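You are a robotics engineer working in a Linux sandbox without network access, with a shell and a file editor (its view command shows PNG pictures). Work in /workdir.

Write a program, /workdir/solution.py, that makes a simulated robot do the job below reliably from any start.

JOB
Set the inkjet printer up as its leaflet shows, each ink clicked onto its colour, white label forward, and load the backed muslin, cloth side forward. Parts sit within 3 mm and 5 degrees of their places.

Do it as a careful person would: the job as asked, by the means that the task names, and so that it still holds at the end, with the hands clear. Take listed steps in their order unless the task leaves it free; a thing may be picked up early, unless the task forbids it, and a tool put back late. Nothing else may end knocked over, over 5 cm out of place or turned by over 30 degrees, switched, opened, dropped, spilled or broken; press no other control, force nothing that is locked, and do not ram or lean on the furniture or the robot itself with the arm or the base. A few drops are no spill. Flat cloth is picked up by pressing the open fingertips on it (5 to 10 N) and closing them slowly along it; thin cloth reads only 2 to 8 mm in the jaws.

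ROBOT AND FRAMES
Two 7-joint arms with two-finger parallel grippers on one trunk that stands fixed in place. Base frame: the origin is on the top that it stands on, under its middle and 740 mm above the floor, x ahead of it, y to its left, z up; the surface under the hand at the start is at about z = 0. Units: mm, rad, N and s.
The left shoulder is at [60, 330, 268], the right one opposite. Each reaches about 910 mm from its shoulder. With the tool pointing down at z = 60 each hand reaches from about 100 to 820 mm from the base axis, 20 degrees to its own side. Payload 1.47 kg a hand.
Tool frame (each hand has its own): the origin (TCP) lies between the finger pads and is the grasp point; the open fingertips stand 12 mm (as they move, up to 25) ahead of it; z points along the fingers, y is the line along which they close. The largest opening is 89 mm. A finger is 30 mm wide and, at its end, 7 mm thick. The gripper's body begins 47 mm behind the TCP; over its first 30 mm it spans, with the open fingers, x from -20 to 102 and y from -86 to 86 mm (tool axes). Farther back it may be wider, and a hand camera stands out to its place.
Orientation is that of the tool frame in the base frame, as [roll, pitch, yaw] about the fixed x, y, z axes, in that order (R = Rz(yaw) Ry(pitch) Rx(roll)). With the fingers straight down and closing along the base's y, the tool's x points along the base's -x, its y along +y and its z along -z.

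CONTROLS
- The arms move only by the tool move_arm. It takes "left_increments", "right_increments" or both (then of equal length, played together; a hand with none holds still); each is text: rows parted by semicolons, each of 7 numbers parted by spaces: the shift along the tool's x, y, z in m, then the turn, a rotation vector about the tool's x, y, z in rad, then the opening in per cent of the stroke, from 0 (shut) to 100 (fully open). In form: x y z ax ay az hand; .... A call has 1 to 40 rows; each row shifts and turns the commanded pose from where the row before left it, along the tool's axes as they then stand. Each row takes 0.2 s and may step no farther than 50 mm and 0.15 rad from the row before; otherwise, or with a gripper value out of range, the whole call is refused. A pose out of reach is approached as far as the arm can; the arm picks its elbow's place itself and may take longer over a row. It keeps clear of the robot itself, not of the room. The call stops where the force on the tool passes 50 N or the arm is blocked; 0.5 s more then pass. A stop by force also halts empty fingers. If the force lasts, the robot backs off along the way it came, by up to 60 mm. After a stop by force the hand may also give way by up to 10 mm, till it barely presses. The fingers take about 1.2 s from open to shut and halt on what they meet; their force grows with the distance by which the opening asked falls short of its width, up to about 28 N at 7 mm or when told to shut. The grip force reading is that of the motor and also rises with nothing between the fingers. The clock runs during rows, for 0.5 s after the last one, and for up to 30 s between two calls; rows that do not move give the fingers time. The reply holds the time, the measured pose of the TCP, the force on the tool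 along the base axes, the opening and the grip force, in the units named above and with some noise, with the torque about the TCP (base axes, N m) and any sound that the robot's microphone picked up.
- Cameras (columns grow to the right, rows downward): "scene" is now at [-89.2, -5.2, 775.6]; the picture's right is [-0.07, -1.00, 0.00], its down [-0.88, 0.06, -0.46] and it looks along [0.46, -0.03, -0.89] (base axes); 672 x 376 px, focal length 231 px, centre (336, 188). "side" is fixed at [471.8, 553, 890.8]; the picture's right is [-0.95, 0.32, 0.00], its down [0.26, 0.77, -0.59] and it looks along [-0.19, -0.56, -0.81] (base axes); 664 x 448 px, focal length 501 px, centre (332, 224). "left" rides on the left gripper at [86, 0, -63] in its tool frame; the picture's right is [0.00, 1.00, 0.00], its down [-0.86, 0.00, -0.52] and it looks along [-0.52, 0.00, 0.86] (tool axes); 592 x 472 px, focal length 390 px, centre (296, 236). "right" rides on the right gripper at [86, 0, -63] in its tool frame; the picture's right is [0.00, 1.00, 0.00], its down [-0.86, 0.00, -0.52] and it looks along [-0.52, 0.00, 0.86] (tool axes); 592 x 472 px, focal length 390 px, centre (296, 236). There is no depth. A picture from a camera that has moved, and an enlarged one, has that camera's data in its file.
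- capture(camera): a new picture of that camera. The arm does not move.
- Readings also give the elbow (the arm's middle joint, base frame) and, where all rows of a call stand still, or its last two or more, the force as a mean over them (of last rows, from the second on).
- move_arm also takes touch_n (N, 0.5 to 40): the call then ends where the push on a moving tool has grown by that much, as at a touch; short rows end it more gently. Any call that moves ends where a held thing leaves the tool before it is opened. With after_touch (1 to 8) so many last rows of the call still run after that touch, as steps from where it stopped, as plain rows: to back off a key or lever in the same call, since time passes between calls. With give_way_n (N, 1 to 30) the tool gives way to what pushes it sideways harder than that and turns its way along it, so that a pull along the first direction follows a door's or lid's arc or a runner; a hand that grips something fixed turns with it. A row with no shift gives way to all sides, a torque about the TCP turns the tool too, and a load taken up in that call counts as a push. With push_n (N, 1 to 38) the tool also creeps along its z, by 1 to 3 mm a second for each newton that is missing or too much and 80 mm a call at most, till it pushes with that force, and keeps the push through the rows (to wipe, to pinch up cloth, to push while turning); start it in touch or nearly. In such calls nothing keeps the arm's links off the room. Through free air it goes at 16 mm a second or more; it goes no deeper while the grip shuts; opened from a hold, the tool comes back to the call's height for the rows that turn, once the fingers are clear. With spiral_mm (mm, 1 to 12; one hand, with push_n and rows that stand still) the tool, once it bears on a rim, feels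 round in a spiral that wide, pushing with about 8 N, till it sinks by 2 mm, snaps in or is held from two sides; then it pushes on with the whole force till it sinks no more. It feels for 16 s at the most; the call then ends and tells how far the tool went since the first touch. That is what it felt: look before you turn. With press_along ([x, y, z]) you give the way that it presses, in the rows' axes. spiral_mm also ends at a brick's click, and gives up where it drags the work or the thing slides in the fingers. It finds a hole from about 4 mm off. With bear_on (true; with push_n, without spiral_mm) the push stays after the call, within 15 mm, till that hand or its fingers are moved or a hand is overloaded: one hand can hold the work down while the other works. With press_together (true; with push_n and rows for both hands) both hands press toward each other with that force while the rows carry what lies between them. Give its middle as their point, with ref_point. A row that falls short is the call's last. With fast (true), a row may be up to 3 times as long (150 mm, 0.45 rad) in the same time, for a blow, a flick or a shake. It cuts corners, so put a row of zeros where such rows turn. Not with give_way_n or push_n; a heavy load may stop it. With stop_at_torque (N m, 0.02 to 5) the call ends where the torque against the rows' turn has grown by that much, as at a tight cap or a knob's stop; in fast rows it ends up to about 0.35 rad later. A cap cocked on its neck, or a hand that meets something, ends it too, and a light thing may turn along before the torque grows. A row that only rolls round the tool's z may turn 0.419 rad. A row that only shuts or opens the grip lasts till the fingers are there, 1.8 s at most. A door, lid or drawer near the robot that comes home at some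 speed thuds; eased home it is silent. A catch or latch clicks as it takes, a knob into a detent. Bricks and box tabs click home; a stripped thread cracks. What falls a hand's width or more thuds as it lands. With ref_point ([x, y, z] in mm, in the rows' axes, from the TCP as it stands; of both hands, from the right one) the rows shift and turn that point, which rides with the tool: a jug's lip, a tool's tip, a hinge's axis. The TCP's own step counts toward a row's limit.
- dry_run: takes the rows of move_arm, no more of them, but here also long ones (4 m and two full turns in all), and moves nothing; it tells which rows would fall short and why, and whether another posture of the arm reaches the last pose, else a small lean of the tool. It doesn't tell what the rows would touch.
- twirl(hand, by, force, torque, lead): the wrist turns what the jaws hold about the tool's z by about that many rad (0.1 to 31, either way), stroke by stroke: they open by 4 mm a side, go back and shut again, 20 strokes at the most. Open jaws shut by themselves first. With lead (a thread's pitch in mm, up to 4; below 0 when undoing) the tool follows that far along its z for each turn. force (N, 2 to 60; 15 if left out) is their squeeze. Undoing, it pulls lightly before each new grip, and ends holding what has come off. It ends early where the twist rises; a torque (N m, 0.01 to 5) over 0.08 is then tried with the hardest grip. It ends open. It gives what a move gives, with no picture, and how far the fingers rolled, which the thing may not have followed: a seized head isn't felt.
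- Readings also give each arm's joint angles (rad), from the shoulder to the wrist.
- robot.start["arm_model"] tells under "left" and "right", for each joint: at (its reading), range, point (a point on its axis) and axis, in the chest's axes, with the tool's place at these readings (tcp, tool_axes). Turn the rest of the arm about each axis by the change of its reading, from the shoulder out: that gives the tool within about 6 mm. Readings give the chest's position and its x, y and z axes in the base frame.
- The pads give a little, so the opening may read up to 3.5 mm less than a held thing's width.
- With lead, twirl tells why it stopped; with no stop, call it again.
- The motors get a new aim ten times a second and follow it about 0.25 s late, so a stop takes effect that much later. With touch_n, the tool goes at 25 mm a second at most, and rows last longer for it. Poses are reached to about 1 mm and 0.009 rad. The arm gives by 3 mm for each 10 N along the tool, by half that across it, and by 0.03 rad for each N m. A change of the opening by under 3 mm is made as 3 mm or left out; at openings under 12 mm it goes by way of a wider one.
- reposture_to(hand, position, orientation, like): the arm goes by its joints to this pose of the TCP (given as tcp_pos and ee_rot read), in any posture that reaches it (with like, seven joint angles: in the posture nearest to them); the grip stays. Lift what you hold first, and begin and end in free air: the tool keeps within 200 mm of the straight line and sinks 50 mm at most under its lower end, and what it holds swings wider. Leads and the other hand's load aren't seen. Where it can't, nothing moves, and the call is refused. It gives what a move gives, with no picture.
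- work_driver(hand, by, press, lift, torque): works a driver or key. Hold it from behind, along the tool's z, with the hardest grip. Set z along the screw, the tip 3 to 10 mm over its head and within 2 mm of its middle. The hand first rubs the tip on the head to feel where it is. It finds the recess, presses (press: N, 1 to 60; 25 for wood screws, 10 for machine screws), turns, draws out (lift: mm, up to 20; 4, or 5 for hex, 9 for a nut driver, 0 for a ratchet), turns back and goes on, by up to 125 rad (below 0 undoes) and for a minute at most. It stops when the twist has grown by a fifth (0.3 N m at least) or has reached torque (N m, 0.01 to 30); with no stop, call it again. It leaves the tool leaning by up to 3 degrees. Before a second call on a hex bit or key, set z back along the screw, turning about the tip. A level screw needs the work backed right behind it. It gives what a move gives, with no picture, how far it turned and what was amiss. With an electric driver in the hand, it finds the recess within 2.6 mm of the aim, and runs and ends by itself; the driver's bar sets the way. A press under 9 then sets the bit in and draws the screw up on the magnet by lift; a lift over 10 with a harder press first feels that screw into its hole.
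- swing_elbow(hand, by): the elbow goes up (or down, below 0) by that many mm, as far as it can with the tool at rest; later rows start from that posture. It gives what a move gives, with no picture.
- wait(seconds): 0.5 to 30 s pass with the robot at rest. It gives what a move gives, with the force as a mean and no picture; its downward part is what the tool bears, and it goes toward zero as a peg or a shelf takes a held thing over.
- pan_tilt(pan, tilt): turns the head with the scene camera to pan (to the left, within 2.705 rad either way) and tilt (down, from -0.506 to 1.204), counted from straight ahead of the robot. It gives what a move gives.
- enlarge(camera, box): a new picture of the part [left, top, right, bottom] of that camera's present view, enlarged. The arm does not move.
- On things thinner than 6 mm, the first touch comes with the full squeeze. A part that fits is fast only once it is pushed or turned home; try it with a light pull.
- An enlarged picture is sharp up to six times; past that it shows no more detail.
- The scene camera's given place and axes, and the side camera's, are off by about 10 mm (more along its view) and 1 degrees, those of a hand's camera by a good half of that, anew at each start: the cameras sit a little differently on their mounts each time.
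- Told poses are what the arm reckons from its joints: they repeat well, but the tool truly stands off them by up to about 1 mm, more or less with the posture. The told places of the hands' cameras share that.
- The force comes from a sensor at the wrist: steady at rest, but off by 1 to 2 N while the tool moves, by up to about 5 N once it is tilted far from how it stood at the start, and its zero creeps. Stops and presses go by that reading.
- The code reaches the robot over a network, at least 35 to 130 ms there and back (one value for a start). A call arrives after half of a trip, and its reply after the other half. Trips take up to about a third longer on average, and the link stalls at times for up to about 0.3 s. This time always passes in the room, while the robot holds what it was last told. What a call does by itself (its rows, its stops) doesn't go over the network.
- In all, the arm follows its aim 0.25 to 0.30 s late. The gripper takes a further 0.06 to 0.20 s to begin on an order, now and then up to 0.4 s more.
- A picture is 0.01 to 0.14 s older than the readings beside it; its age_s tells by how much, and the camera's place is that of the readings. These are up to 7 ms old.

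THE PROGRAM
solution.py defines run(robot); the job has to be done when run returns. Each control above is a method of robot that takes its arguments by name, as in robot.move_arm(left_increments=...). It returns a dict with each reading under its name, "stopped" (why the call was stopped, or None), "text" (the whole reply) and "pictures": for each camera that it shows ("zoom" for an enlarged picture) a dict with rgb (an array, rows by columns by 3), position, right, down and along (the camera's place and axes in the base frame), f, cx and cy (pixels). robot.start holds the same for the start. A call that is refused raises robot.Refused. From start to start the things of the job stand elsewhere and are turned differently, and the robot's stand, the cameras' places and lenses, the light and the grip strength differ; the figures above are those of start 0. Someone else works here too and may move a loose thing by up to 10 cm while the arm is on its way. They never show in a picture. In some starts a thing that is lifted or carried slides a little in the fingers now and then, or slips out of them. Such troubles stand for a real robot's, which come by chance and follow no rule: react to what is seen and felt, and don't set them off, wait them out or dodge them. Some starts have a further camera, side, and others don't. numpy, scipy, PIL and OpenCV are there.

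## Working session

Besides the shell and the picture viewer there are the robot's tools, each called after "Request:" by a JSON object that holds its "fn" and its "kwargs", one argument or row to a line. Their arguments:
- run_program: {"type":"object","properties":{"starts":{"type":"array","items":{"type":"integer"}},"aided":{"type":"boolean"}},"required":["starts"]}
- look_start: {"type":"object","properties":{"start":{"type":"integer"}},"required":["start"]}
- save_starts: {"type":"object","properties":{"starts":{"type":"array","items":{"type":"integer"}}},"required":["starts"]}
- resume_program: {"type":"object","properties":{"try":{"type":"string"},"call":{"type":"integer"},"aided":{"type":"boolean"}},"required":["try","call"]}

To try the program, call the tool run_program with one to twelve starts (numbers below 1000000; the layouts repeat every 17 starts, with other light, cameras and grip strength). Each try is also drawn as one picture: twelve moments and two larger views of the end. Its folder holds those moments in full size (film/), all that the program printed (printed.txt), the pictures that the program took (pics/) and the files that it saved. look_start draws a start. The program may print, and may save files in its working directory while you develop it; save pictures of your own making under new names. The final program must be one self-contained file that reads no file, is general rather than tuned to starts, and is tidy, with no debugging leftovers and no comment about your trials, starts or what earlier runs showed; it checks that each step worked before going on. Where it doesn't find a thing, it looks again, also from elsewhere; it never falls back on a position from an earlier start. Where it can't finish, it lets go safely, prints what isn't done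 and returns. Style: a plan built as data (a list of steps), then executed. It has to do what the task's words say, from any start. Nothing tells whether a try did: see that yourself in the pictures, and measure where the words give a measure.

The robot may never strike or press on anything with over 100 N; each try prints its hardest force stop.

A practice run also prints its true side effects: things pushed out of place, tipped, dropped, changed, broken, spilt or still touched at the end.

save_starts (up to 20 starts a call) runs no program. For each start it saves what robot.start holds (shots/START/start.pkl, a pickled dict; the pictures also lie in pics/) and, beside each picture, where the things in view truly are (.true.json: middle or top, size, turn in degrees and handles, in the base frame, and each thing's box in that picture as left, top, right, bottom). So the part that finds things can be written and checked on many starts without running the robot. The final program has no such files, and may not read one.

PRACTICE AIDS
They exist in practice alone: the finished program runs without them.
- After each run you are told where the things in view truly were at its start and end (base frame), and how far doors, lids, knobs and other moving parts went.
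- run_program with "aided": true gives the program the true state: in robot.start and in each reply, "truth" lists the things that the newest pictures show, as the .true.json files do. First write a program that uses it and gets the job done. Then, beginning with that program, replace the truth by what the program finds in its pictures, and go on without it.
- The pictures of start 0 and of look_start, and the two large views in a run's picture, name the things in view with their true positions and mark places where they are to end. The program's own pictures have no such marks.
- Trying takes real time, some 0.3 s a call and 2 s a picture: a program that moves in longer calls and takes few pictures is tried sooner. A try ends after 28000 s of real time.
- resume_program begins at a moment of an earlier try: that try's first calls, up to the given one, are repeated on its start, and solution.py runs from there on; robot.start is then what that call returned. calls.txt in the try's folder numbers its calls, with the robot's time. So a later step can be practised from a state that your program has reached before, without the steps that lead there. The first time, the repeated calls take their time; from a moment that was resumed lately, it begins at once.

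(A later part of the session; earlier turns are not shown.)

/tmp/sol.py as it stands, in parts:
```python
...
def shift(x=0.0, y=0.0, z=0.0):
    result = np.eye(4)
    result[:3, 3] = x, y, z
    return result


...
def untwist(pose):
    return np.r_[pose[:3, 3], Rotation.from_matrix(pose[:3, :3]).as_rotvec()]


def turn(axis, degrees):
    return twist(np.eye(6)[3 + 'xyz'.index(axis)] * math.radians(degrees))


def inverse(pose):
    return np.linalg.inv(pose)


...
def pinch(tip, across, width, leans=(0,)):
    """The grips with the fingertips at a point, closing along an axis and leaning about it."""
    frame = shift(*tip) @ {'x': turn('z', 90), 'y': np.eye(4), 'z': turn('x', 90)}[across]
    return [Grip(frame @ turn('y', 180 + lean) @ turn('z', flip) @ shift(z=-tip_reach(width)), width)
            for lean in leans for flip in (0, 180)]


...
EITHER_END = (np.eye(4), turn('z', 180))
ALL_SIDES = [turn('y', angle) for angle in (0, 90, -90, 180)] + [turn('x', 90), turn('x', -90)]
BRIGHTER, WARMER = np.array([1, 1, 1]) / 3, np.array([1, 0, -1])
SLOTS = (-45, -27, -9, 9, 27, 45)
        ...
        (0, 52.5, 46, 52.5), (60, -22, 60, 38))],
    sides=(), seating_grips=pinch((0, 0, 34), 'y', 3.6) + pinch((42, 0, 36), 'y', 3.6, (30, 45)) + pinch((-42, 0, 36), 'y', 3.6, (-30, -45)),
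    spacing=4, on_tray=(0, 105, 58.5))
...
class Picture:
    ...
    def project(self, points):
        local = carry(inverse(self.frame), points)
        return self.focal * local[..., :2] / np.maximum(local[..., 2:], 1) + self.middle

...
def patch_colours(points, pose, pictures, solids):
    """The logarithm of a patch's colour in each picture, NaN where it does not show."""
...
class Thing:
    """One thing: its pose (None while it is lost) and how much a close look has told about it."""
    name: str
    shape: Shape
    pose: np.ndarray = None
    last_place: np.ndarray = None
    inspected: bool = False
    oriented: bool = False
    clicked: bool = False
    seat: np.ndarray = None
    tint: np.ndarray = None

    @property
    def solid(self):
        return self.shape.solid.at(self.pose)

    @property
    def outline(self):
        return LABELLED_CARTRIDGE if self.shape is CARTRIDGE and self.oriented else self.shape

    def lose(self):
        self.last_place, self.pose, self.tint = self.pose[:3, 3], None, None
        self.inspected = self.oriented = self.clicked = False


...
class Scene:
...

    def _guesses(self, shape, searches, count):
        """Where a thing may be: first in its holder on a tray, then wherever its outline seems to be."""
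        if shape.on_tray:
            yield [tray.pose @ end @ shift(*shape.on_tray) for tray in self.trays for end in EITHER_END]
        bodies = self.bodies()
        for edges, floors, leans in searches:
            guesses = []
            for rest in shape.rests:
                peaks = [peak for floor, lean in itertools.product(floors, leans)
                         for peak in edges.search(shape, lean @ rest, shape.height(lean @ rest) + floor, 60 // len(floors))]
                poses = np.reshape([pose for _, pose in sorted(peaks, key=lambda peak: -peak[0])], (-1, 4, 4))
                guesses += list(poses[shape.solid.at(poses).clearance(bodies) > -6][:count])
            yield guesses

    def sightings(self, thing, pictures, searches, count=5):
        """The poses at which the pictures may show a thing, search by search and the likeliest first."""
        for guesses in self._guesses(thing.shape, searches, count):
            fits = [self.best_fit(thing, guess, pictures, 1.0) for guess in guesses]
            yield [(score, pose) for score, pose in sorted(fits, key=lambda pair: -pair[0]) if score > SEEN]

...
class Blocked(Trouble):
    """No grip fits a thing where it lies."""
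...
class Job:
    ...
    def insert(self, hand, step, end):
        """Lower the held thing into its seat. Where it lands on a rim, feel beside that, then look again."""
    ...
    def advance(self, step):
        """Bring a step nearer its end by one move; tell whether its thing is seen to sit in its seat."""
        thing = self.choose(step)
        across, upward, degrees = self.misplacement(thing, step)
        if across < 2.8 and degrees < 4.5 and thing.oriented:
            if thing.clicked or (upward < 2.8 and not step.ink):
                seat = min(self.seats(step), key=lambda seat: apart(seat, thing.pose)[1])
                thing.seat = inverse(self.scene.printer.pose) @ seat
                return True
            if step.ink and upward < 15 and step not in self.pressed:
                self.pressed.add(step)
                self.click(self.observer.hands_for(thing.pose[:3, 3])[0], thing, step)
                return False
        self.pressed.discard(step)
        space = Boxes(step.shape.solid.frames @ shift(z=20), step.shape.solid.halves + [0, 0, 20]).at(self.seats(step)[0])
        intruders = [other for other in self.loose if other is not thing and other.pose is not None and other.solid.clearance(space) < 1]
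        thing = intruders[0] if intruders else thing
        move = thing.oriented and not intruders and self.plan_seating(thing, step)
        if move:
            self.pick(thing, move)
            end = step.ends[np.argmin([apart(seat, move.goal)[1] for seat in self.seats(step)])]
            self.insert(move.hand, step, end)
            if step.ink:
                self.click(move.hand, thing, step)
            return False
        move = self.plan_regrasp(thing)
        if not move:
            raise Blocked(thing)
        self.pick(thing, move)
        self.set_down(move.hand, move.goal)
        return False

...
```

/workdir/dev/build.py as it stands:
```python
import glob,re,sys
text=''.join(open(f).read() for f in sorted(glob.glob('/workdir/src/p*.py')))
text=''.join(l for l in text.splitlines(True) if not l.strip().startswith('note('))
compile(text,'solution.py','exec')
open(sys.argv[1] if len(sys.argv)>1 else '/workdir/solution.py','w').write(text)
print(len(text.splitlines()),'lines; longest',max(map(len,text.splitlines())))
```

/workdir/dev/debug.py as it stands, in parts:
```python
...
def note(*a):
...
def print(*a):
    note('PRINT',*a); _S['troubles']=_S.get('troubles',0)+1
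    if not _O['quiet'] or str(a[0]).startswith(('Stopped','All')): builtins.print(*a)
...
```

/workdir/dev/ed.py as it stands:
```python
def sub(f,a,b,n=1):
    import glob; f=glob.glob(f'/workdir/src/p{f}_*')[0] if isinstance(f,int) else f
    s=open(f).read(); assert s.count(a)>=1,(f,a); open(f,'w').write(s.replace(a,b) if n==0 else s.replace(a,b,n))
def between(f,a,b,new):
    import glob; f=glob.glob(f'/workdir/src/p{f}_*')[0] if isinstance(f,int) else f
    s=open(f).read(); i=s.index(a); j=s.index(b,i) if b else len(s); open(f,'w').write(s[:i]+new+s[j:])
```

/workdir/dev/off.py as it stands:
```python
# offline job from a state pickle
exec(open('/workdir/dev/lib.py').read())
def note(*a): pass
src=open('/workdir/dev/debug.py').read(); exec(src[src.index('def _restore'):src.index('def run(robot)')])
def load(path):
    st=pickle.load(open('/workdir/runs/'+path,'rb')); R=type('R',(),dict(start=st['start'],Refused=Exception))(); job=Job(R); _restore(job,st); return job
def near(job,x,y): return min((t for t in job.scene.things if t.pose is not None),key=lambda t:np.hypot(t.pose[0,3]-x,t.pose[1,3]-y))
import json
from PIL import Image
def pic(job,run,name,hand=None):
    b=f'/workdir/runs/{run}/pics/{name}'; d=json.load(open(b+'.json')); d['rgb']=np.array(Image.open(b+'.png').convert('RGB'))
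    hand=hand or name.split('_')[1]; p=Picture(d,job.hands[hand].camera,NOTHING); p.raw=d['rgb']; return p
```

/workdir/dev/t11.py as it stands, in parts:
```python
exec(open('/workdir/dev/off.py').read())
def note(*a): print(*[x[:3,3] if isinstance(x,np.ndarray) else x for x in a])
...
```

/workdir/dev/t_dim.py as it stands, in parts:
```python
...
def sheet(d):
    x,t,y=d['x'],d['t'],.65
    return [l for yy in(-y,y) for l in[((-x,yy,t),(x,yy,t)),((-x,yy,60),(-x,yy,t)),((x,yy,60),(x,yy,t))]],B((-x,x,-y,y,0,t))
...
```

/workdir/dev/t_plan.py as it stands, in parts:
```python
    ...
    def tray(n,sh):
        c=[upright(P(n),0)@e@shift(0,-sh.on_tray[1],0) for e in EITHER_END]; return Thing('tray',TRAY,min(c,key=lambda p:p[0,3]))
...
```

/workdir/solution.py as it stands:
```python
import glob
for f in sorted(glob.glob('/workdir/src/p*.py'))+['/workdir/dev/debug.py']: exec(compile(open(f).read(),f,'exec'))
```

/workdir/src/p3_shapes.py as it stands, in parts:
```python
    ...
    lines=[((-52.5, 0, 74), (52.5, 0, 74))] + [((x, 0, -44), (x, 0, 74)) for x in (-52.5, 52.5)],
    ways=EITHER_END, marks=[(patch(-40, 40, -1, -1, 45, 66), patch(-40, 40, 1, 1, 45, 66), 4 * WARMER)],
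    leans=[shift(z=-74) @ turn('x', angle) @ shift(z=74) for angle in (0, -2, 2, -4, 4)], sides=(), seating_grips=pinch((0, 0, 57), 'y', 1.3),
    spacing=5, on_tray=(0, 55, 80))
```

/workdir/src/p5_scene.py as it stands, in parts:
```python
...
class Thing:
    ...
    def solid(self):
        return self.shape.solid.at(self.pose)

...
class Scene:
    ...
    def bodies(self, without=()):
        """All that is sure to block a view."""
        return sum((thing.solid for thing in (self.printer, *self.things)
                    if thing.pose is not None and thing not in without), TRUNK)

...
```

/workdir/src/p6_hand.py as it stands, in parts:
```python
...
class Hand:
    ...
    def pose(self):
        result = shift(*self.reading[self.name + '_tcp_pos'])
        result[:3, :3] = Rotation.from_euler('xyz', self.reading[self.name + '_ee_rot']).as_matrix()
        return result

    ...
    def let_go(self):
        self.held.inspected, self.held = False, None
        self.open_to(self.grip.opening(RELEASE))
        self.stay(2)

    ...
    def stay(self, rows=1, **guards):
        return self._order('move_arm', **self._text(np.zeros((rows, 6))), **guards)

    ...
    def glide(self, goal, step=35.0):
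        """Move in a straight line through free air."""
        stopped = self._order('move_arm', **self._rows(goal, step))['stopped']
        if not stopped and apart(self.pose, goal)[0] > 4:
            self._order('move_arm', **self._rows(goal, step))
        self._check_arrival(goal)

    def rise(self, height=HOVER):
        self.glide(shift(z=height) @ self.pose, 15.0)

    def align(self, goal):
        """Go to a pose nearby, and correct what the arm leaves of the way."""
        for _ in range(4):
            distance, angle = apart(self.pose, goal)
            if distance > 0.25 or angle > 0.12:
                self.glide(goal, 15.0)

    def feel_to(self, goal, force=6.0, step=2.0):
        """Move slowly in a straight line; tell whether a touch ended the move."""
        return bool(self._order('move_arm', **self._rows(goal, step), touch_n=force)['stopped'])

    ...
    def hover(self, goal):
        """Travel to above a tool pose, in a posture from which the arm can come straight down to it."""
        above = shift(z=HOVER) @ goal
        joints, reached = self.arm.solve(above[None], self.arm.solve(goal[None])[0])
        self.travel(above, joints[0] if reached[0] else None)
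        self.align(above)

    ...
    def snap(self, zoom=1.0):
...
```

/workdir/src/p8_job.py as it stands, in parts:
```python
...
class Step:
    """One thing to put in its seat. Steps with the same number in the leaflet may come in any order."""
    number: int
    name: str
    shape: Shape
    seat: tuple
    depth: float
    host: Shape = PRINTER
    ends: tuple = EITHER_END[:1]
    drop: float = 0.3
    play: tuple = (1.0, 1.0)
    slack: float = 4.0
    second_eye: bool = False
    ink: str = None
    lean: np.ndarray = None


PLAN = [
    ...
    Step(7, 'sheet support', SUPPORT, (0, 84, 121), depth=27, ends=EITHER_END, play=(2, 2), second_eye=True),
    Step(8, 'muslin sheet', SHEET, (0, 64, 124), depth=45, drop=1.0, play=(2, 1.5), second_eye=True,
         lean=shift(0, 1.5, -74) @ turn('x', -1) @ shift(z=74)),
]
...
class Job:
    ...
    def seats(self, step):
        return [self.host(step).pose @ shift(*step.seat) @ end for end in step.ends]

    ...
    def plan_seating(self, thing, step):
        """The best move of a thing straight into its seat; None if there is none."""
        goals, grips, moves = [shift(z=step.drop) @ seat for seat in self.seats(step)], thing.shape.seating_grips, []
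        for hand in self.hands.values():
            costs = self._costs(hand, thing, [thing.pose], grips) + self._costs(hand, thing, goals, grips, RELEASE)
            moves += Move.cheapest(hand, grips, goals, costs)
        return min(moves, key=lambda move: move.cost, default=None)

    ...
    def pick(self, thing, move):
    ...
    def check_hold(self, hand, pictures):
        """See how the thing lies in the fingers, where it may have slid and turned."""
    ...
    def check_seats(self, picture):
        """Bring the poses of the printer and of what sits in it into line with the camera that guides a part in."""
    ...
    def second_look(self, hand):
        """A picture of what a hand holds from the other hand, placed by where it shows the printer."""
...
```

```bash
cd /workdir; grep -v " view \|inspected" runs/022_start17/log.txt | sed 's/muslin sheet//' | cut -c1-150  | head -70
```

```text
292 445s marks [ 0.76 -0.76]
292 445s RESULT [102.0 281.6 81.7|-0.7 1.0 -93.1] bottom [100.61 281.95 7.71] [397.0, 262.0, 80.0] 2
300 454s hover  (399.9,262.7,81.7|-91/1) 0.64 o3 left [-0.01 0. -1. ] ~backed[2.95 0.69 1.7 ]
317 477s host printer (306.7,-22.9,-0.0|2/0) 0.93 o4 [-0.5 -0.5 -0.0|0.0 -0.0 -0.0] ~inkjet[ 1.72 1.07 -48. ]
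322 484s second printer (306.3,-22.2,-0.4|2/0) 0.75 o5 [-0.4 0.7 -0.4|-0.0 -0.1 0.2] ~inkjet[ 1.34 1.78 -48.35]
322 484s hold  (308.1,41.1,193.1|2/1) 0.62 o6 o7 [1.8 0.2 -1.9|-0.0 -0.4 -0.0] ~backed[1.09 0.1 0.11]
332 502s insert (0, 0) 0.29 [-0.1 -0.4 1.3|-0.1 0.1 0.2] [-0.3, 0.4, -0.8]
337 507s lean [0.2 3.1 0.0|-1.0 0.1 -0.1] [-0.8, -0.7, 1.0] None
347 521s marks [ 0.22 -0.22]
347 521s RESULT [2.1 65.9 124.1|-1.9 0.1 0.1] bottom [ 1.96 63.46 50.18] [304.0, 43.0, 124.0] 2
358 536s hover  (306.5,43.5,124.1|2/2) 0.63 o10 right [-0. -0.03 -1. ] ~backed[2.47 0.49 0.14]
367 548s EVENT move_arm stopped in row 5 (right hand): the held thing left the tool; the commanded pose is now the measured one None
367 548s T the  slipped out of the fingers
380 566s spotted  (259.3,-123.0,77.1|1/7) 0.54 ~printe[-46.72 -82.02 -22.9 ]
392 587s marks [-0.87 0.87]
392 587s RESULT [-51.3 -97.7 77.1|-0.1 -0.4 -179.9] bottom [-51.4 -97.96 3.05] [304.0, 43.0, 124.0] 2
400 598s hover  (258.8,-120.8,77.1|-178/0) 0.55 o14 right [ 0. 0. -1.] ~printe[-47.19 -79.81 -22.95]
410 612s T the fingers missed the 
431 640s spotted  (304.0,45.2,123.8|2/2) 0.80 ~backed[-0.04 2.24 -0.24]
439 657s marks [ 0.25 -0.25]
439 657s RESULT [0.2 67.7 124.2|-0.8 0.0 -0.0] bottom [ 0.13 66.65 50.18] [304.0, 43.0, 124.0] 2
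450 673s hover  (304.5,45.1,124.2|2/1) 0.63 o20 right [ 0. -0.01 -1. ] ~backed[0.51 2.13 0.18]
468 694s host printer (305.8,-22.1,-0.0|2/0) 0.85 o21 [-0.9 0.8 -0.0|0.0 -0.0 0.0] ~inkjet[ 0.79 1.86 -48. ]
473 700s second printer (306.6,-22.3,-0.1|2/0) 0.90 o22 [0.8 -0.2 -0.1|-0.0 -0.0 -0.0] ~inkjet[ 1.57 1.68 -48.15]
473 700s hold  (303.7,41.1,192.2|2/1) 0.55 o23 o24 [-0.9 0.3 -2.8|0.0 -1.0 0.0] ~backed[-0.32 0.11 0.22]
483 718s insert (0, 0) -0.24 [-0.3 0.1 0.7|-0.0 -0.3 -0.1] [0.5, -0.5, -0.1]
488 723s lean [0.8 2.8 0.6|-0.8 -0.2 0.0] [0.1, -1.5, 0.8] stopped in row 6 (right hand): the force on the tool changed by as much as was asked; the c
500 744s marks [ 0.2 -0.2]
500 744s RESULT [3.2 65.5 126.2|-2.0 -0.0 0.2] bottom [ 3.2 62.9 52.2] [304.0, 43.0, 124.0] 2
510 759s hover  (306.7,43.3,126.2|2/2) 0.53 o27 right [ 0. -0.03 -1. ] ~backed[2.68 0.3 2.15]
528 780s host printer (305.7,-22.5,-0.0|2/0) 0.88 o28 [-0.1 -0.3 0.0|0.0 -0.0 -0.0] ~inkjet[ 0.65 1.55 -48. ]
533 787s second printer (306.6,-22.6,-0.3|2/0) 0.90 o29 [0.9 -0.2 -0.3|-0.0 -0.0 -0.0] ~inkjet[ 1.58 1.42 -48.27]
533 787s hold  (301.4,41.5,193.3|2/0) 0.59 o30 o31 [-2.7 0.2 -2.4|-0.0 -0.2 -0.0] ~backed[-0.57 0.47 0.34]
543 805s insert (0, 0) 0.45 [-0.0 0.5 1.5|0.4 -0.1 0.2] [0.4, -0.8, -0.2]
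548 810s lean [0.4 2.6 0.0|-0.8 -0.2 -0.2] [0.5, -1.8, 0.7] stopped in row 6 (right hand): the force on the tool changed by as much as was asked; the 
560 829s marks [ 0.28 -0.28]
560 829s RESULT [2.7 65.9 126.1|-1.9 0.0 -0.0] bottom [ 2.67 63.44 52.11] [304.0, 43.0, 124.0] 2
570 844s hover  (306.0,43.2,126.1|2/2) 0.64 o34 right [ 0.01 -0.03 -1. ] ~backed[2.03 0.2 2.07]
588 865s host printer (305.8,-22.3,-0.0|2/0) 0.86 o35 [0.2 0.2 -0.0|0.0 -0.0 0.0] ~inkjet[ 0.84 1.72 -48. ]
593 873s second printer (306.2,-22.3,-0.2|2/0) 0.91 o36 [0.4 -0.1 -0.2|-0.0 -0.0 -0.0] ~inkjet[ 1.24 1.68 -48.19]
593 873s hold  (301.7,41.7,193.3|2/1) 0.57 o37 o38 [-1.9 0.2 -2.4|0.0 -0.5 0.0] ~backed[-0.33 0.72 -0.73]
603 890s insert (0, 0) -0.00 [-0.6 -0.1 1.0|-0.3 0.1 -0.1] [0.3, -0.8, 0.0]
608 896s lean [0.2 2.6 -0.2|-1.1 -0.2 0.0] [0.2, -1.4, 0.6] stopped in row 6 (right hand): the force on the tool changed by as much as was asked; the 
620 915s marks [ 0.25 -0.25]
620 915s RESULT [1.6 66.2 125.8|-2.0 0.0 0.1] bottom [ 1.62 63.58 51.88] [303.0, 43.0, 124.0] 2
622 920s PRINT undone []
622 920s END cpu 15.65
```

```bash
cd /workdir; cat > dev/hook.py <<'EOF'
sc=job.scene; sheet=[t for t in sc.things if t.shape is SHEET][0]; step=PLAN[-1]
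for t in sc.things: t.inspected=True
move=job.plan_seating(sheet,step); job.pick(sheet,move); h=move.hand
seat=job.seats(step)[0]
h.hover(seat@inverse(h.hold)); p=h.snap(); job.check_seats(p); job.check_hold(h,[p]+job.second_look(h)); seat=job.seats(step)[0]
h.align(shift(z=55)@seat@inverse(h.hold)); h.feel_to(shift(z=5)@seat@inverse(h.hold),4.0,1.0)
for y in (0,1,2,3,4,5,2,0,-1,-2,-3,-4,-5,-6,0):
    h.glide(seat@shift(0,y,5)@inverse(h.hold)); h.stay(4); r=h.reading
    note(y,untwist(inverse(seat)@sheet.pose),(seat[:3,:3].T@r[h.name+'_contact_force']).round(2),(seat[:3,:3].T@r[h.name+'_torque']).round(3).tolist(),h.gap)
builtins.print(r['text'])
h.let_go(); h.rise()
job.undone=[]
EOF
```

```text
(no output)
```

Request:
{"fn": "resume_program", "kwargs": {
  "try": "018_start17",
  "call": 286,
  "aided": true
}}

```text
start 17: the program ran to its end; ended at 529 s after 70 calls; force stops 0; side effects: none; picture: runs/023_start17/film.png
truly, at the start (base frame, mm): inkjet printer middle [305.0, -24.0, 48.0], turned 2.0 degrees; feed roller middle [436.0, -333.0, 22.0], turned -95.0 degrees; waste ink pad middle [154.0, -418.0, 22.0], turned -153.0 degrees; print head middle [371.0, -287.0, 17.0], turned -95.0 degrees; printer cover middle [282.0, 264.0, 16.0], turned -91.0 degrees; sheet support middle [445.0, 261.0, 59.0], turned -91.0 degrees; backed muslin sheet middle [397.0, 262.0, 80.0], turned -91.0 degrees; black ink cartridge middle [306.0, -252.0, 26.0], turned -95.0 degrees; grey ink cartridge middle [239.0, -246.0, 26.0], turned -95.0 degrees; blue ink cartridge middle [291.0, -282.0, 13.0], turned 62.0 degrees; pink ink cartridge middle [254.0, -473.0, 7.0], turned -66.0 degrees; yellow ink cartridge middle [294.0, -391.0,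 26.0], turned -95.0 degrees; red ink cartridge middle [222.0, -373.0, 13.0], turned 95.0 degrees; green t-shirt middle [326.0, -612.0, 32.0], its own corners (two of the hem, then the upper outer ends) [[331.0, -691.0, 1.0], [322.0, -619.0, 1.0], [424.0, -562.0, 1.0], [249.0, -667.0, 1.0]], the middle of its top edge [348.0, -528.0, 5.0], 20% lying open; printer cover board middle [340.0, 263.0, 17.0], turned -91.0 degrees; printer leaflet middle [605.0, -342.0, 133.0], turned -90.0 degrees
truly, at the end (base frame, mm): inkjet printer middle [305.0, -24.0, 48.0], turned 2.0 degrees; feed roller middle [436.0, -333.0, 22.0], turned -95.0 degrees; waste ink pad middle [154.0, -418.0, 22.0], turned -153.0 degrees; print head middle [371.0, -287.0, 17.0], turned -95.0 degrees; printer cover middle [306.0, -41.0, 100.0], turned -178.0 degrees; sheet support middle [302.0, 60.0, 121.0], turned 2.0 degrees; backed muslin sheet middle [304.0, 43.0, 124.0], turned 2.0 degrees; black ink cartridge middle [306.0, -252.0, 26.0], turned -95.0 degrees; grey ink cartridge middle [239.0, -246.0, 26.0], turned -95.0 degrees; blue ink cartridge middle [291.0, -282.0, 13.0], turned 62.0 degrees; pink ink cartridge middle [254.0, -473.0, 7.0], turned -66.0 degrees; yellow ink cartridge middle [294.0, -391.0, 26.0], turned -95.0 degrees; red ink cartridge middle [222.0, -373.0, 13.0], turned 95.0 degrees; green t-shirt middle [326.0, -612.0, 32.0], its own corners (two of the hem, then the upper outer ends) [[331.0, -691.0, 1.0], [322.0, -619.0, 1.0], [424.0, -562.0, 1.0], [249.0, -667.0, 1.0]], the middle of its top edge [348.0, -528.0, 5.0], 20% lying open; ink tank board middle [332.0, -324.0, 15.0], turned -95.0 degrees
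time_s: 521.5
left_tcp_pos: [301.7, 40.8, 211.1]
left_ee_rot: [3.131, -0.007, 0.028]
left_contact_force: [-0.5, 0.8, -1.2]
left_mean force: [-0.36, 0.41, -1.23]
left_torque: [-0.12, -0.09, 0.0]
left_finger_gap: 1.1
left_grip_force: 23.6
left_joint angles: [0.815, -0.302, 0.056, 2.402, 0.021, 1.028, 0.885]
left_elbow: [32.9, 354.9, 562.9]
right_tcp_pos: [223.2, -493.0, 399.7]
right_ee_rot: [-3.14, 0.003, -0.784]
right_contact_force: [0.5, -0.7, 0.3]
right_mean force: [0.45, -0.72, 0.26]
right_torque: [0.1, 0.08, 0.01]
right_finger_gap: 88.8
right_grip_force: 0.0
right_joint angles: [-0.756, -0.782, -0.016, 2.183, -0.009, 1.742, 0.014]
right_elbow: [-64.0, -214.0, 512.9]
left joints allow a turn about the tool's z of: [4.887, -2.269]
chest position: [0.2, -0.1, 267.9]
chest axes: [[1.0, 0.0, 0.0], [0.0, 1.0, 0.0], [0.0, 0.0, 1.0]]
```

```bash
cd /workdir; grep -v " view \|inspected" runs/023_start17/log.txt | sed 's/muslin sheet//' | cut -c1-150  | head -70
```

```text
294 445s hover  (399.7,262.9,80.9|-90/1) 0.39 o1 left [-0.02 0. -1. ] ~backed[2.69 0.94 0.9 ]
311 468s host printer (306.7,-22.8,-0.0|2/0) 0.90 o2 [-0.5 -0.4 0.0|-0.0 -0.0 -0.0] ~inkjet[ 1.7 1.22 -48. ]
316 475s second printer (306.4,-22.3,-0.1|2/0) 0.77 o3 [-0.3 0.5 -0.1|-0.0 -0.1 0.2] ~inkjet[ 1.4 1.72 -48.15]
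316 475s hold  (306.5,42.5,192.9|2/0) 0.67 o4 o5 [2.2 0.3 -0.7|0.0 -0.2 0.0] ~backed[ 1.53 0.52 -0.1 ]
323 490s 0 [0.3 0.0 5.1|-0.2 -0.2 0.0] [-0.49 0.32 -1. ] [-0.043, -0.099, -0.01] 1.10
325 492s 1 [-0.7 1.2 4.9|0.2 -0.1 0.0] [-0.5 0.12 -0.7 ] [-0.124, -0.106, 0.02] 1.10
327 494s 2 [0.5 1.5 5.2|-0.2 0.3 0.0] [-0.5 -0.08 -0.9 ] [-0.114, -0.126, 0.02] 1.10
329 496s 3 [-0.1 2.6 5.2|-0.2 -0.1 0.1] [-0.33 -0.99 -0.9 ] [-0.184, -0.114, 0.01] 1.50
331 498s 4 [0.1 3.6 5.2|-0.2 0.2 0.1] [-0.26 -1.79 -0.7 ] [-0.255, -0.141, 0.01] 1.50
333 501s 5 [-0.4 4.7 5.3|0.1 -0.1 -0.1] [ 0.22 -2.31 -1. ] [-0.332, -0.058, 0.12] 1.90
335 503s 2 [-0.0 3.1 4.4|0.3 0.0 -0.1] [-1.05 -1.36 -1.2 ] [-0.263, -0.071, 0.09] 1.50
337 505s 0 [0.4 0.5 5.3|0.2 -0.0 -0.1] [-0.59 0.22 -0.9 ] [-0.083, -0.097, 0.0] 1.10
339 508s -1 [-0.1 -0.4 4.8|0.3 -0.0 -0.1] [-0.69 0.42 -0.8 ] [-0.074, -0.107, 0.0] 1.10
341 510s -2 [-0.7 -2.4 4.7|-0.3 0.2 -0.1] [-0.25 1.31 -1.2 ] [-0.073, -0.078, 0.03] 1.10
343 512s -3 [0.0 -3.1 5.4|-0.2 0.1 0.4] [-0.65 1.32 -1.3 ] [0.008, -0.07, -0.04] 1.10
345 515s -4 [0.5 -3.8 4.6|0.3 -0.4 0.0] [-0.25 1.41 -0.9 ] [0.048, -0.072, 0.05] 1.50
347 517s -5 [-0.1 -4.2 5.2|0.1 0.2 0.0] [-0.22 2.31 -0.6 ] [0.045, -0.132, 0.02] 1.50
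349 519s -6 [-0.2 -5.9 5.0|0.2 0.2 0.0] [-0.79 3.13 -1.1 ] [0.138, -0.065, 0.01] 1.50
351 522s 0 [-0.2 -0.9 5.0|-0.6 -0.4 -0.4] [-0.47 0.82 -1.2 ] [-0.123, -0.086, 0.0] 1.10
356 529s PRINT undone []
356 529s END cpu 1.25
```

```bash
cd /workdir; cat > /tmp/t.py <<'EOF'
exec(open('/workdir/dev/off.py').read())
def go(run,state,pose,lo,hi):
    job=load(state); out=[]
    for f in sorted(glob.glob(f'/workdir/runs/{run}/pics/*zoom.png')):
        n=os.path.basename(f)[:-4]
        if not lo<=int(n.split('_')[0])<=hi: continue
        d=json.load(open(f[:-4]+'.json')); 
        p=pic(job,run,n,'left' if d['position'][1]>-60 or 1 else 'right')
        P=pose(job); sh=[t for t in job.scene.things if t.shape is SHEET][0]
        B=job.scene.bodies([sh])+SHEET.solid.at(P)
        if np.linalg.norm(p.project(P[None,:3,3])[0]-p.middle)>120: continue
        for side,pts in zip('FB',SHEET.marks[0][:2]):
            c=patch_colours(pts,P,[p],B)[0]
            if not np.isnan(c[0]): out.append(f'{side}:{np.exp(c[1]):.0f},{c[0]-c[2]:.2f},{2*c[1]-c[0]-c[2]:.2f}')
    print(run,' '.join(out))
go('022_start17','018_start17/state286.pkl',lambda j:j.scene.printer.pose@shift(0,66.5,124)@turn('x',-2),0,9999)
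for s,st in ((17,286),(18,282),(24,306)):
    go(f'018_start{s}',f'018_start{s}/state{st}.pkl',lambda j:[t for t in j.scene.things if t.shape is SHEET][0].pose,0,st)
    go(f'018_start{s}',f'018_start{s}/state{st}.pkl',lambda j:j.scene.printer.pose@shift(0,64,124),st+30,9999)
EOF
python3 /tmp/t.py; grep -h -B1 "inspected muslin" runs/01[2-7]*/log.txt | grep marks | cut -d' ' -f3- | tr '\n' ' '
```

```text
022_start17 F:78,-0.38,-0.03 F:146,-0.08,0.10 B:134,-0.15,0.00 F:130,-0.08,0.10 B:141,-0.15,0.00 F:140,-0.08,0.09 B:132,-0.15,0.00 F:146,-0.08,0.09 B:129,-0.16,-0.01 F:140,-0.08,0.11 B:136,-0.15,0.01
018_start17 B:110,-0.08,0.00 B:111,-0.07,-0.01 B:112,-0.07,0.00 F:132,0.14,0.08
018_start17 F:91,-0.35,-0.06 F:143,-0.01,0.04 B:117,0.16,0.06 F:148,-0.04,0.08 B:124,-0.15,-0.03 B:113,-0.15,-0.02 F:147,-0.03,0.08 B:114,-0.16,-0.04 F:155,-0.03,0.08 B:125,-0.15,-0.02 F:146,-0.04,0.07 B:114,-0.16,-0.03 F:155,-0.03,0.08
018_start18 B:120,-0.08,0.02 B:111,-0.10,0.01 B:117,-0.09,0.02 F:143,0.13,0.13
018_start18 B:63,-0.23,-0.01 F:141,0.07,0.12 B:103,-0.09,0.02 F:141,0.07,0.12 B:83,-0.10,-0.01
018_start24 B:137,-0.07,0.01 B:156,-0.06,0.01 B:148,-0.07,0.02 F:249,0.13,0.12
018_start24 B:111,-0.30,0.00 B:75,-0.26,0.02 F:181,0.01,0.12 B:220,-0.05,0.01 B:246,-0.10,0.02 F:185,0.00,0.12 B:262,-0.00,-0.00 F:179,0.02,0.13 F:162,0.04,0.14 B:249,-0.11,0.02
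marks [ 0.45 -0.45] marks [ 0.39 -0.39] marks [ 0.37 -0.37] marks [ 0.53 -0.53] marks [ 0.47 -0.47] marks [ 0.42 -0.42] marks [ 0.4 -0.4] marks [ 0.41 -0.41] marks [ 0.52 -0.52] marks [ 0.64 -0.64] marks [ 0.59 -0.59] marks [ 0.56 -0.56] marks [ 0.4 -0.4] 
```

```bash
cd /workdir; rm dev/hook.py; cat > /tmp/e.py <<'EOF'
import sys; sys.path.insert(0,'dev')
from ed import *
sub(3,"4 * WARMER)],","5 * GREENER)],")
sub(3,"BRIGHTER, WARMER = np.array([1, 1, 1]) / 3, np.array([1, 0, -1])","BRIGHTER, WARMER, GREENER = np.array([1, 1, 1]) / 3, np.array([1, 0, -1]), np.array([-1, 2, -1])")
sub(8,"lean=shift(0, 1.5, -74) @ turn('x', -1) @ shift(z=74)),","lean=shift(0, 1.3, -74) @ turn('x', -0.6) @ shift(z=74), tolerance=(4.5, 2.25)),")
sub(8,"    lean: np.ndarray = None\n","    lean: np.ndarray = None\n    tolerance: tuple = (2.8, 4.5)\n")
sub(8,"if across < 2.8 and degrees < 4.5 and thing.oriented:","if across < step.tolerance[0] and degrees < step.tolerance[1] and thing.oriented:")
# likely places after a slip
sub(5,"    last_place: np.ndarray = None\n","    last_place: np.ndarray = None\n    former: list = ()\n")
sub(5,'''    def _guesses(self, shape, searches, count):
        """Where a thing may be: first in its holder on a tray, then wherever its outline seems to be."""
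        if shape.on_tray:
            yield [tray.pose @ end @ shift(*shape.on_tray) for tray in self.trays for end in EITHER_END]
        bodies = self.bodies()
''','''    def _guesses(self, thing, searches, count):
        """Where a thing may be: first where it came from or was bound for, or in its holder, then wherever its outline seems to be."""
        shape, bodies = thing.shape, self.bodies()
        yield [*thing.former, *(tray.pose @ end @ shift(*shape.on_tray) for tray in self.trays for end in EITHER_END if shape.on_tray)]
''')
sub(5,"self._guesses(thing.shape, searches, count)","self._guesses(thing, searches, count)")
sub(8,'''            self.pick(thing, move)
            end = step''','''            thing.former = [thing.pose, move.goal]
            self.pick(thing, move)
            end = step''')
sub(8,'''            raise Blocked(thing)
        self.pick(thing, move)''','''            raise Blocked(thing)
        thing.former = [thing.pose, move.goal]
        self.pick(thing, move)''')
sub(3,"    sides=(), seating_grips=pinch((0, 0, 34)","    rests=(), sides=(), seating_grips=pinch((0, 0, 34)")
sub(3,"for angle in (0, -2, 2, -4, 4)], sides=(),","for angle in (0, -2, 2, -4, 4)], rests=(), sides=(),")
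EOF
python3 /tmp/e.py; echo "dict(cpu=600,troubles=9)" > dev/opts.txt; python3 dev/build.py /tmp/sol.py
```

```text
1859 lines; longest 152
```

Request:
{"fn": "run_program", "kwargs": {
  "starts": [17,18,19,21,22,24],
  "aided": true
}}

```text
start 17: the program ran to its end; ended at 1668 s after 1203 calls; force stops 0; side effects: none; picture: runs/024_start17/film.png
truly, at the start (base frame, mm): inkjet printer middle [305.0, -24.0, 48.0], turned 2.0 degrees; feed roller middle [436.0, -333.0, 22.0], turned -95.0 degrees; waste ink pad middle [154.0, -418.0, 22.0], turned -153.0 degrees; print head middle [371.0, -287.0, 17.0], turned -95.0 degrees; printer cover middle [282.0, 264.0, 16.0], turned -91.0 degrees; sheet support middle [445.0, 261.0, 59.0], turned -91.0 degrees; backed muslin sheet middle [397.0, 262.0, 80.0], turned -91.0 degrees; black ink cartridge middle [306.0, -252.0, 26.0], turned -95.0 degrees; grey ink cartridge middle [239.0, -246.0, 26.0], turned -95.0 degrees; blue ink cartridge middle [291.0, -282.0, 13.0], turned 62.0 degrees; pink ink cartridge middle [254.0, -473.0, 7.0], turned -66.0 degrees; yellow ink cartridge middle [294.0, -391.0, 26.0], turned -95.0 degrees; red ink cartridge middle [222.0, -373.0, 13.0], turned 95.0 degrees; green t-shirt middle [326.0, -612.0, 32.0], its own corners (two of the hem, then the upper outer ends) [[331.0, -691.0, 1.0], [322.0, -619.0, 1.0], [424.0, -562.0, 1.0], [249.0, -667.0, 1.0]], the middle of its top edge [348.0, -528.0, 5.0], 20% lying open; printer cover board middle [340.0, 263.0, 17.0], turned -91.0 degrees; printer leaflet middle [605.0, -342.0, 133.0], turned -90.0 degrees
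truly, at the end (base frame, mm): inkjet printer middle [305.0, -24.0, 48.0], turned 2.0 degrees; feed roller middle [305.0, -2.0, 66.0], turned 2.0 degrees; waste ink pad middle [378.0, -57.0, 56.0], turned 2.0 degrees; print head middle [271.0, -61.0, 48.0], turned 2.0 degrees; printer cover middle [282.0, 264.0, 16.0], turned -91.0 degrees; sheet support middle [445.0, 261.0, 59.0], turned -91.0 degrees; backed muslin sheet middle [397.0, 262.0, 80.0], turned -91.0 degrees; black ink cartridge middle [226.0, -62.0, 62.0], turned 2.0 degrees; grey ink cartridge middle [244.0, -62.0, 62.0], turned 2.0 degrees; blue ink cartridge middle [289.0, -549.0, 16.0], turned -12.0 degrees; pink ink cartridge middle [254.0, -473.0, 7.0], turned -66.0 degrees; yellow ink cartridge middle [294.0, -391.0, 26.0], turned -95.0 degrees; red ink cartridge middle [222.0, -373.0, 13.0], turned 162.0 degrees; green t-shirt middle [325.0, -613.0, 28.0], its own corners (two of the hem, then the upper outer ends) [[331.0, -691.0, 1.0], [323.0, -619.0, 1.0], [424.0, -562.0, 1.0], [249.0, -667.0, 1.0]], the middle of its top edge [351.0, -527.0, 5.0], 20% lying open; ink tank board middle [332.0, -324.0, 15.0], turned -95.0 degrees
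Stopped: the blue ink could not be put in its seat

start 18: the program ran to its end; ended at 1180 s after 832 calls; force stops 0; side effects: none; picture: runs/024_start18/film.png
truly, at the start (base frame, mm): inkjet printer middle [280.0, 166.0, 48.0], turned -90.0 degrees; feed roller middle [444.0, -126.0, 22.0], turned -89.0 degrees; waste ink pad middle [247.0, -130.0, 28.0], turned -8.0 degrees; print head middle [374.0, -88.0, 17.0], turned -89.0 degrees; printer cover middle [277.0, 470.0, 16.0], turned -90.0 degrees; sheet support middle [440.0, 470.0, 59.0], turned -90.0 degrees; backed muslin sheet middle [392.0, 470.0, 80.0], turned -90.0 degrees; black ink cartridge middle [306.0, -59.0, 26.0], turned -89.0 degrees; grey ink cartridge middle [170.0, -52.0, 7.0], turned -56.0 degrees; blue ink cartridge middle [308.0, -129.0, 26.0], turned -89.0 degrees; pink ink cartridge middle [121.0, -213.0, 7.0], turned 129.0 degrees; yellow ink cartridge middle [351.0, -209.0, 13.0], turned 19.0 degrees; red ink cartridge middle [239.0, -198.0, 13.0], turned 87.0 degrees; ink tank board middle [340.0, -129.0, 15.0], turned -89.0 degrees; printer leaflet middle [615.0, -152.0, 133.0], turned -90.0 degrees; printer cover board middle [335.0, 470.0, 17.0], turned -90.0 degrees
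truly, at the end (base frame, mm): inkjet printer middle [280.0, 166.0, 48.0], turned -90.0 degrees; feed roller middle [302.0, 166.0, 66.0], turned -90.0 degrees; waste ink pad middle [243.0, 94.0, 56.0], turned 90.0 degrees; print head middle [243.0, 201.0, 48.0], turned -90.0 degrees; printer cover middle [277.0, 470.0, 16.0], turned -90.0 degrees; sheet support middle [440.0, 470.0, 59.0], turned -90.0 degrees; backed muslin sheet middle [392.0, 470.0, 80.0], turned -90.0 degrees; black ink cartridge middle [306.0, -53.0, 26.0], turned -90.0 degrees; grey ink cartridge middle [168.0, -52.0, 7.0], turned -55.0 degrees; blue ink cartridge middle [306.0, -129.0, 26.0], turned -89.0 degrees; pink ink cartridge middle [121.0, -213.0, 7.0], turned 129.0 degrees; yellow ink cartridge middle [349.0, -209.0, 13.0], turned -10.0 degrees; red ink cartridge middle [237.0, -198.0, 13.0], turned 152.0 degrees; green t-shirt middle [326.0, -412.0, 32.0], its own corners (two of the hem, then the upper outer ends) [[331.0, -491.0, 1.0], [322.0, -419.0, 1.0], [424.0, -362.0, 1.0], [249.0, -467.0, 1.0]], the middle of its top edge [348.0, -328.0, 5.0], 20% lying open; printer cover board middle [335.0, 470.0, 17.0], turned -90.0 degrees
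dev limit

start 19: the program ran to its end; ended at 1998 s after 1438 calls; force stops 2, the hardest at 50 N; side effects: none; picture: runs/024_start19/film.png
truly, at the start (base frame, mm): inkjet printer middle [321.0, -27.0, 48.0], turned -85.0 degrees; feed roller middle [440.0, -330.0, 22.0], turned -90.0 degrees; waste ink pad middle [370.0, -400.0, 28.0], turned -90.0 degrees; print head middle [370.0, -290.0, 17.0], turned -90.0 degrees; printer cover middle [282.0, 272.0, 16.0], turned -91.0 degrees; sheet support middle [445.0, 269.0, 59.0], turned -91.0 degrees; backed muslin sheet middle [397.0, 270.0, 80.0], turned -91.0 degrees; black ink cartridge middle [303.0, -260.0, 26.0], turned -90.0 degrees; grey ink cartridge middle [151.0, -414.0, 7.0], turned 4.0 degrees; blue ink cartridge middle [303.0, -330.0, 26.0], turned -90.0 degrees; pink ink cartridge middle [293.0, -474.0, 20.0], turned 95.0 degrees; yellow ink cartridge middle [257.0, -371.0, 13.0], turned -21.0 degrees; red ink cartridge middle [232.0, -258.0, 13.0], turned 82.0 degrees; printer leaflet middle [607.0, -331.0, 133.0], turned -92.0 degrees; ink tank board middle [335.0, -330.0, 15.0], turned -90.0 degrees; green t-shirt middle [326.0, -612.0, 32.0], its own corners (two of the hem, then the upper outer ends) [[331.0, -691.0, 1.0], [322.0, -619.0, 1.0], [424.0, -562.0, 1.0], [249.0, -667.0, 1.0]], the middle of its top edge [348.0, -528.0, 5.0], 20% lying open
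truly, at the end (base frame, mm): inkjet printer middle [321.0, -27.0, 48.0], turned -85.0 degrees; feed roller middle [343.0, -25.0, 66.0], turned -84.0 degrees; waste ink pad middle [292.0, -102.0, 56.0], turned 95.0 degrees; print head middle [282.0, 4.0, 48.0], turned -84.0 degrees; printer cover middle [304.0, -29.0, 100.0], turned 95.0 degrees; sheet support middle [404.0, -18.0, 121.0], turned -85.0 degrees; backed muslin sheet middle [388.0, -22.0, 124.0], turned -85.0 degrees; black ink cartridge middle [278.0, 49.0, 62.0], turned -84.0 degrees; grey ink cartridge middle [280.0, 31.0, 62.0], turned -84.0 degrees; blue ink cartridge middle [281.0, 13.0, 62.0], turned -84.0 degrees; pink ink cartridge middle [283.0, -5.0, 62.0], turned -84.0 degrees; yellow ink cartridge middle [285.0, -23.0, 62.0], turned -85.0 degrees; red ink cartridge middle [287.0, -40.0, 62.0], turned -84.0 degrees; green t-shirt middle [326.0, -612.0, 32.0], its own corners (two of the hem, then the upper outer ends) [[331.0, -691.0, 1.0], [322.0, -619.0, 1.0], [424.0, -562.0, 1.0], [249.0, -667.0, 1.0]], the middle of its top edge [348.0, -528.0, 5.0], 20% lying open; ink tank board middle [335.0, -330.0, 15.0], turned -90.0 degrees
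All steps are done.

start 21: the program ran to its end; ended at 2443 s after 1745 calls; force stops 1, the hardest at 50 N; side effects: none; picture: runs/024_start21/film.png
truly, at the start (base frame, mm): inkjet printer middle [338.0, -40.0, 48.0], turned -88.0 degrees; feed roller middle [440.0, -330.0, 22.0], turned -90.0 degrees; waste ink pad middle [369.0, -421.0, 28.0], turned -139.0 degrees; print head middle [370.0, -290.0, 17.0], turned -90.0 degrees; printer cover middle [278.0, 268.0, 16.0], turned -89.0 degrees; sheet support middle [441.0, 270.0, 59.0], turned -89.0 degrees; backed muslin sheet middle [394.0, 269.0, 80.0], turned -89.0 degrees; black ink cartridge middle [313.0, -250.0, 13.0], turned -157.0 degrees; grey ink cartridge middle [233.0, -288.0, 13.0], turned -72.0 degrees; blue ink cartridge middle [303.0, -330.0, 26.0], turned -90.0 degrees; pink ink cartridge middle [109.0, -503.0, 7.0], turned -44.0 degrees; yellow ink cartridge middle [280.0, -429.0, 13.0], turned 103.0 degrees; red ink cartridge middle [232.0, -395.0, 13.0], turned 21.0 degrees; printer leaflet middle [590.0, -351.0, 133.0], turned -89.0 degrees; ink tank board middle [335.0, -330.0, 15.0], turned -90.0 degrees; green t-shirt middle [326.0, -612.0, 32.0], its own corners (two of the hem, then the upper outer ends) [[331.0, -691.0, 1.0], [322.0, -619.0, 1.0], [424.0, -562.0, 1.0], [249.0, -667.0, 1.0]], the middle of its top edge [348.0, -528.0, 5.0], 20% lying open
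truly, at the end (base frame, mm): inkjet printer middle [338.0, -40.0, 48.0], turned -88.0 degrees; feed roller middle [360.0, -40.0, 66.0], turned -88.0 degrees; waste ink pad middle [305.0, -114.0, 56.0], turned -88.0 degrees; print head middle [300.0, -7.0, 48.0], turned -88.0 degrees; printer cover middle [278.0, 268.0, 16.0], turned -89.0 degrees; sheet support middle [441.0, 270.0, 59.0], turned -89.0 degrees; backed muslin sheet middle [394.0, 269.0, 80.0], turned -89.0 degrees; black ink cartridge middle [298.0, 38.0, 62.0], turned -87.0 degrees; grey ink cartridge middle [299.0, 20.0, 62.0], turned -88.0 degrees; blue ink cartridge middle [300.0, 2.0, 62.0], turned -88.0 degrees; pink ink cartridge middle [301.0, -16.0, 62.0], turned -88.0 degrees; yellow ink cartridge middle [301.0, -34.0, 62.0], turned -88.0 degrees; red ink cartridge middle [351.0, -280.0, 26.0], turned 60.0 degrees; green t-shirt middle [326.0, -612.0, 32.0], its own corners (two of the hem, then the upper outer ends) [[331.0, -691.0, 1.0], [322.0, -619.0, 1.0], [424.0, -562.0, 1.0], [249.0, -667.0, 1.0]], the middle of its top edge [348.0, -528.0, 5.0], 20% lying open; ink tank board middle [335.0, -330.0, 15.0], turned -90.0 degrees
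Stopped: the red ink could not be put in its seat

start 22: the program ran to its end; ended at 2562 s after 1885 calls; force stops 1, the hardest at 50 N; side effects: none; picture: runs/024_start22/film.png
truly, at the start (base frame, mm): inkjet printer middle [307.0, 48.0, 48.0], turned -14.0 degrees; feed roller middle [440.0, -230.0, 22.0], turned -90.0 degrees; waste ink pad middle [232.0, -322.0, 28.0], turned -109.0 degrees; print head middle [370.0, -190.0, 17.0], turned -90.0 degrees; printer cover middle [276.0, 368.0, 16.0], turned -96.0 degrees; sheet support middle [438.0, 352.0, 59.0], turned -96.0 degrees; backed muslin sheet middle [391.0, 356.0, 80.0], turned -96.0 degrees; black ink cartridge middle [269.0, -176.0, 13.0], turned -58.0 degrees; grey ink cartridge middle [213.0, -237.0, 26.0], turned -9.0 degrees; blue ink cartridge middle [292.0, -260.0, 13.0], turned 88.0 degrees; pink ink cartridge middle [246.0, -256.0, 13.0], turned -10.0 degrees; yellow ink cartridge middle [328.0, -321.0, 13.0], turned 88.0 degrees; red ink cartridge middle [64.0, -224.0, 7.0], turned -87.0 degrees; ink tank board middle [335.0, -230.0, 15.0], turned -90.0 degrees; printer cover board middle [333.0, 362.0, 17.0], turned -96.0 degrees; printer leaflet middle [609.0, -188.0, 133.0], turned -92.0 degrees
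truly, at the end (base frame, mm): inkjet printer middle [307.0, 48.0, 48.0], turned -14.0 degrees; feed roller middle [312.0, 70.0, 66.0], turned -14.0 degrees; waste ink pad middle [368.0, -4.0, 56.0], turned 165.0 degrees; print head middle [264.0, 23.0, 48.0], turned -14.0 degrees; printer cover middle [303.0, 32.0, 100.0], turned -14.0 degrees; sheet support middle [328.0, 130.0, 121.0], turned 166.0 degrees; backed muslin sheet middle [324.0, 112.0, 124.0], turned -14.0 degrees; black ink cartridge middle [220.0, 34.0, 62.0], turned -14.0 degrees; grey ink cartridge middle [237.0, 29.0, 62.0], turned -14.0 degrees; blue ink cartridge middle [255.0, 25.0, 62.0], turned -15.0 degrees; pink ink cartridge middle [272.0, 20.0, 62.0], turned -14.0 degrees; yellow ink cartridge middle [290.0, 16.0, 62.0], turned -14.0 degrees; red ink cartridge middle [307.0, 11.0, 62.0], turned -14.0 degrees; green t-shirt middle [326.0, -512.0, 32.0], its own corners (two of the hem, then the upper outer ends) [[331.0, -591.0, 1.0], [322.0, -519.0, 1.0], [424.0, -462.0, 1.0], [249.0, -567.0, 1.0]], the middle of its top edge [348.0, -428.0, 5.0], 20% lying open; printer cover board middle [334.0, 362.0, 17.0], turned -96.0 degrees
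All steps are done.

start 24: the program ran to its end; ended at 1446 s after 1056 calls; force stops 0; side effects: none; picture: runs/024_start24/film.png
truly, at the start (base frame, mm): inkjet printer middle [311.0, 148.0, 48.0], turned -174.0 degrees; feed roller middle [460.0, -130.0, 22.0], turned -90.0 degrees; waste ink pad middle [202.0, -295.0, 22.0], turned -94.0 degrees; print head middle [390.0, -90.0, 17.0], turned -90.0 degrees; printer cover middle [285.0, 453.0, 16.0], turned -82.0 degrees; sheet support middle [446.0, 475.0, 59.0], turned -82.0 degrees; backed muslin sheet middle [399.0, 469.0, 80.0], turned -82.0 degrees; black ink cartridge middle [338.0, -67.0, 13.0], turned -9.0 degrees; grey ink cartridge middle [77.0, -183.0, 7.0], turned -35.0 degrees; blue ink cartridge middle [323.0, -130.0, 26.0], turned -90.0 degrees; pink ink cartridge middle [293.0, -170.0, 13.0], turned 30.0 degrees; yellow ink cartridge middle [365.0, -222.0, 13.0], turned 0.0 degrees; red ink cartridge middle [88.0, -54.0, 7.0], turned 130.0 degrees; ink tank board middle [355.0, -130.0, 15.0], turned -90.0 degrees; printer leaflet middle [609.0, -150.0, 133.0], turned -91.0 degrees; printer cover board middle [342.0, 461.0, 17.0], turned -82.0 degrees
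truly, at the end (base frame, mm): inkjet printer middle [311.0, 148.0, 48.0], turned -174.0 degrees; feed roller middle [314.0, 126.0, 66.0], turned -175.0 degrees; waste ink pad middle [236.0, 176.0, 56.0], turned -175.0 degrees; print head middle [342.0, 187.0, 48.0], turned -174.0 degrees; printer cover middle [285.0, 453.0, 16.0], turned -82.0 degrees; sheet support middle [446.0, 475.0, 59.0], turned -82.0 degrees; backed muslin sheet middle [399.0, 469.0, 80.0], turned -82.0 degrees; black ink cartridge middle [387.0, 192.0, 62.0], turned -174.0 degrees; grey ink cartridge middle [304.0, -54.0, 26.0], turned 0.0 degrees; blue ink cartridge middle [323.0, -130.0, 26.0], turned -90.0 degrees; pink ink cartridge middle [293.0, -170.0, 13.0], turned 68.0 degrees; yellow ink cartridge middle [365.0, -222.0, 13.0], turned -47.0 degrees; red ink cartridge middle [88.0, -54.0, 7.0], turned 130.0 degrees; green t-shirt middle [326.0, -412.0, 32.0], its own corners (two of the hem, then the upper outer ends) [[330.0, -491.0, 1.0], [322.0, -419.0, 1.0], [424.0, -363.0, 1.0], [249.0, -467.0, 1.0]], the middle of its top edge [348.0, -328.0, 5.0], 20% lying open; printer cover board middle [342.0, 461.0, 17.0], turned -82.0 degrees
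Stopped: the grey ink could not be put in its seat
```

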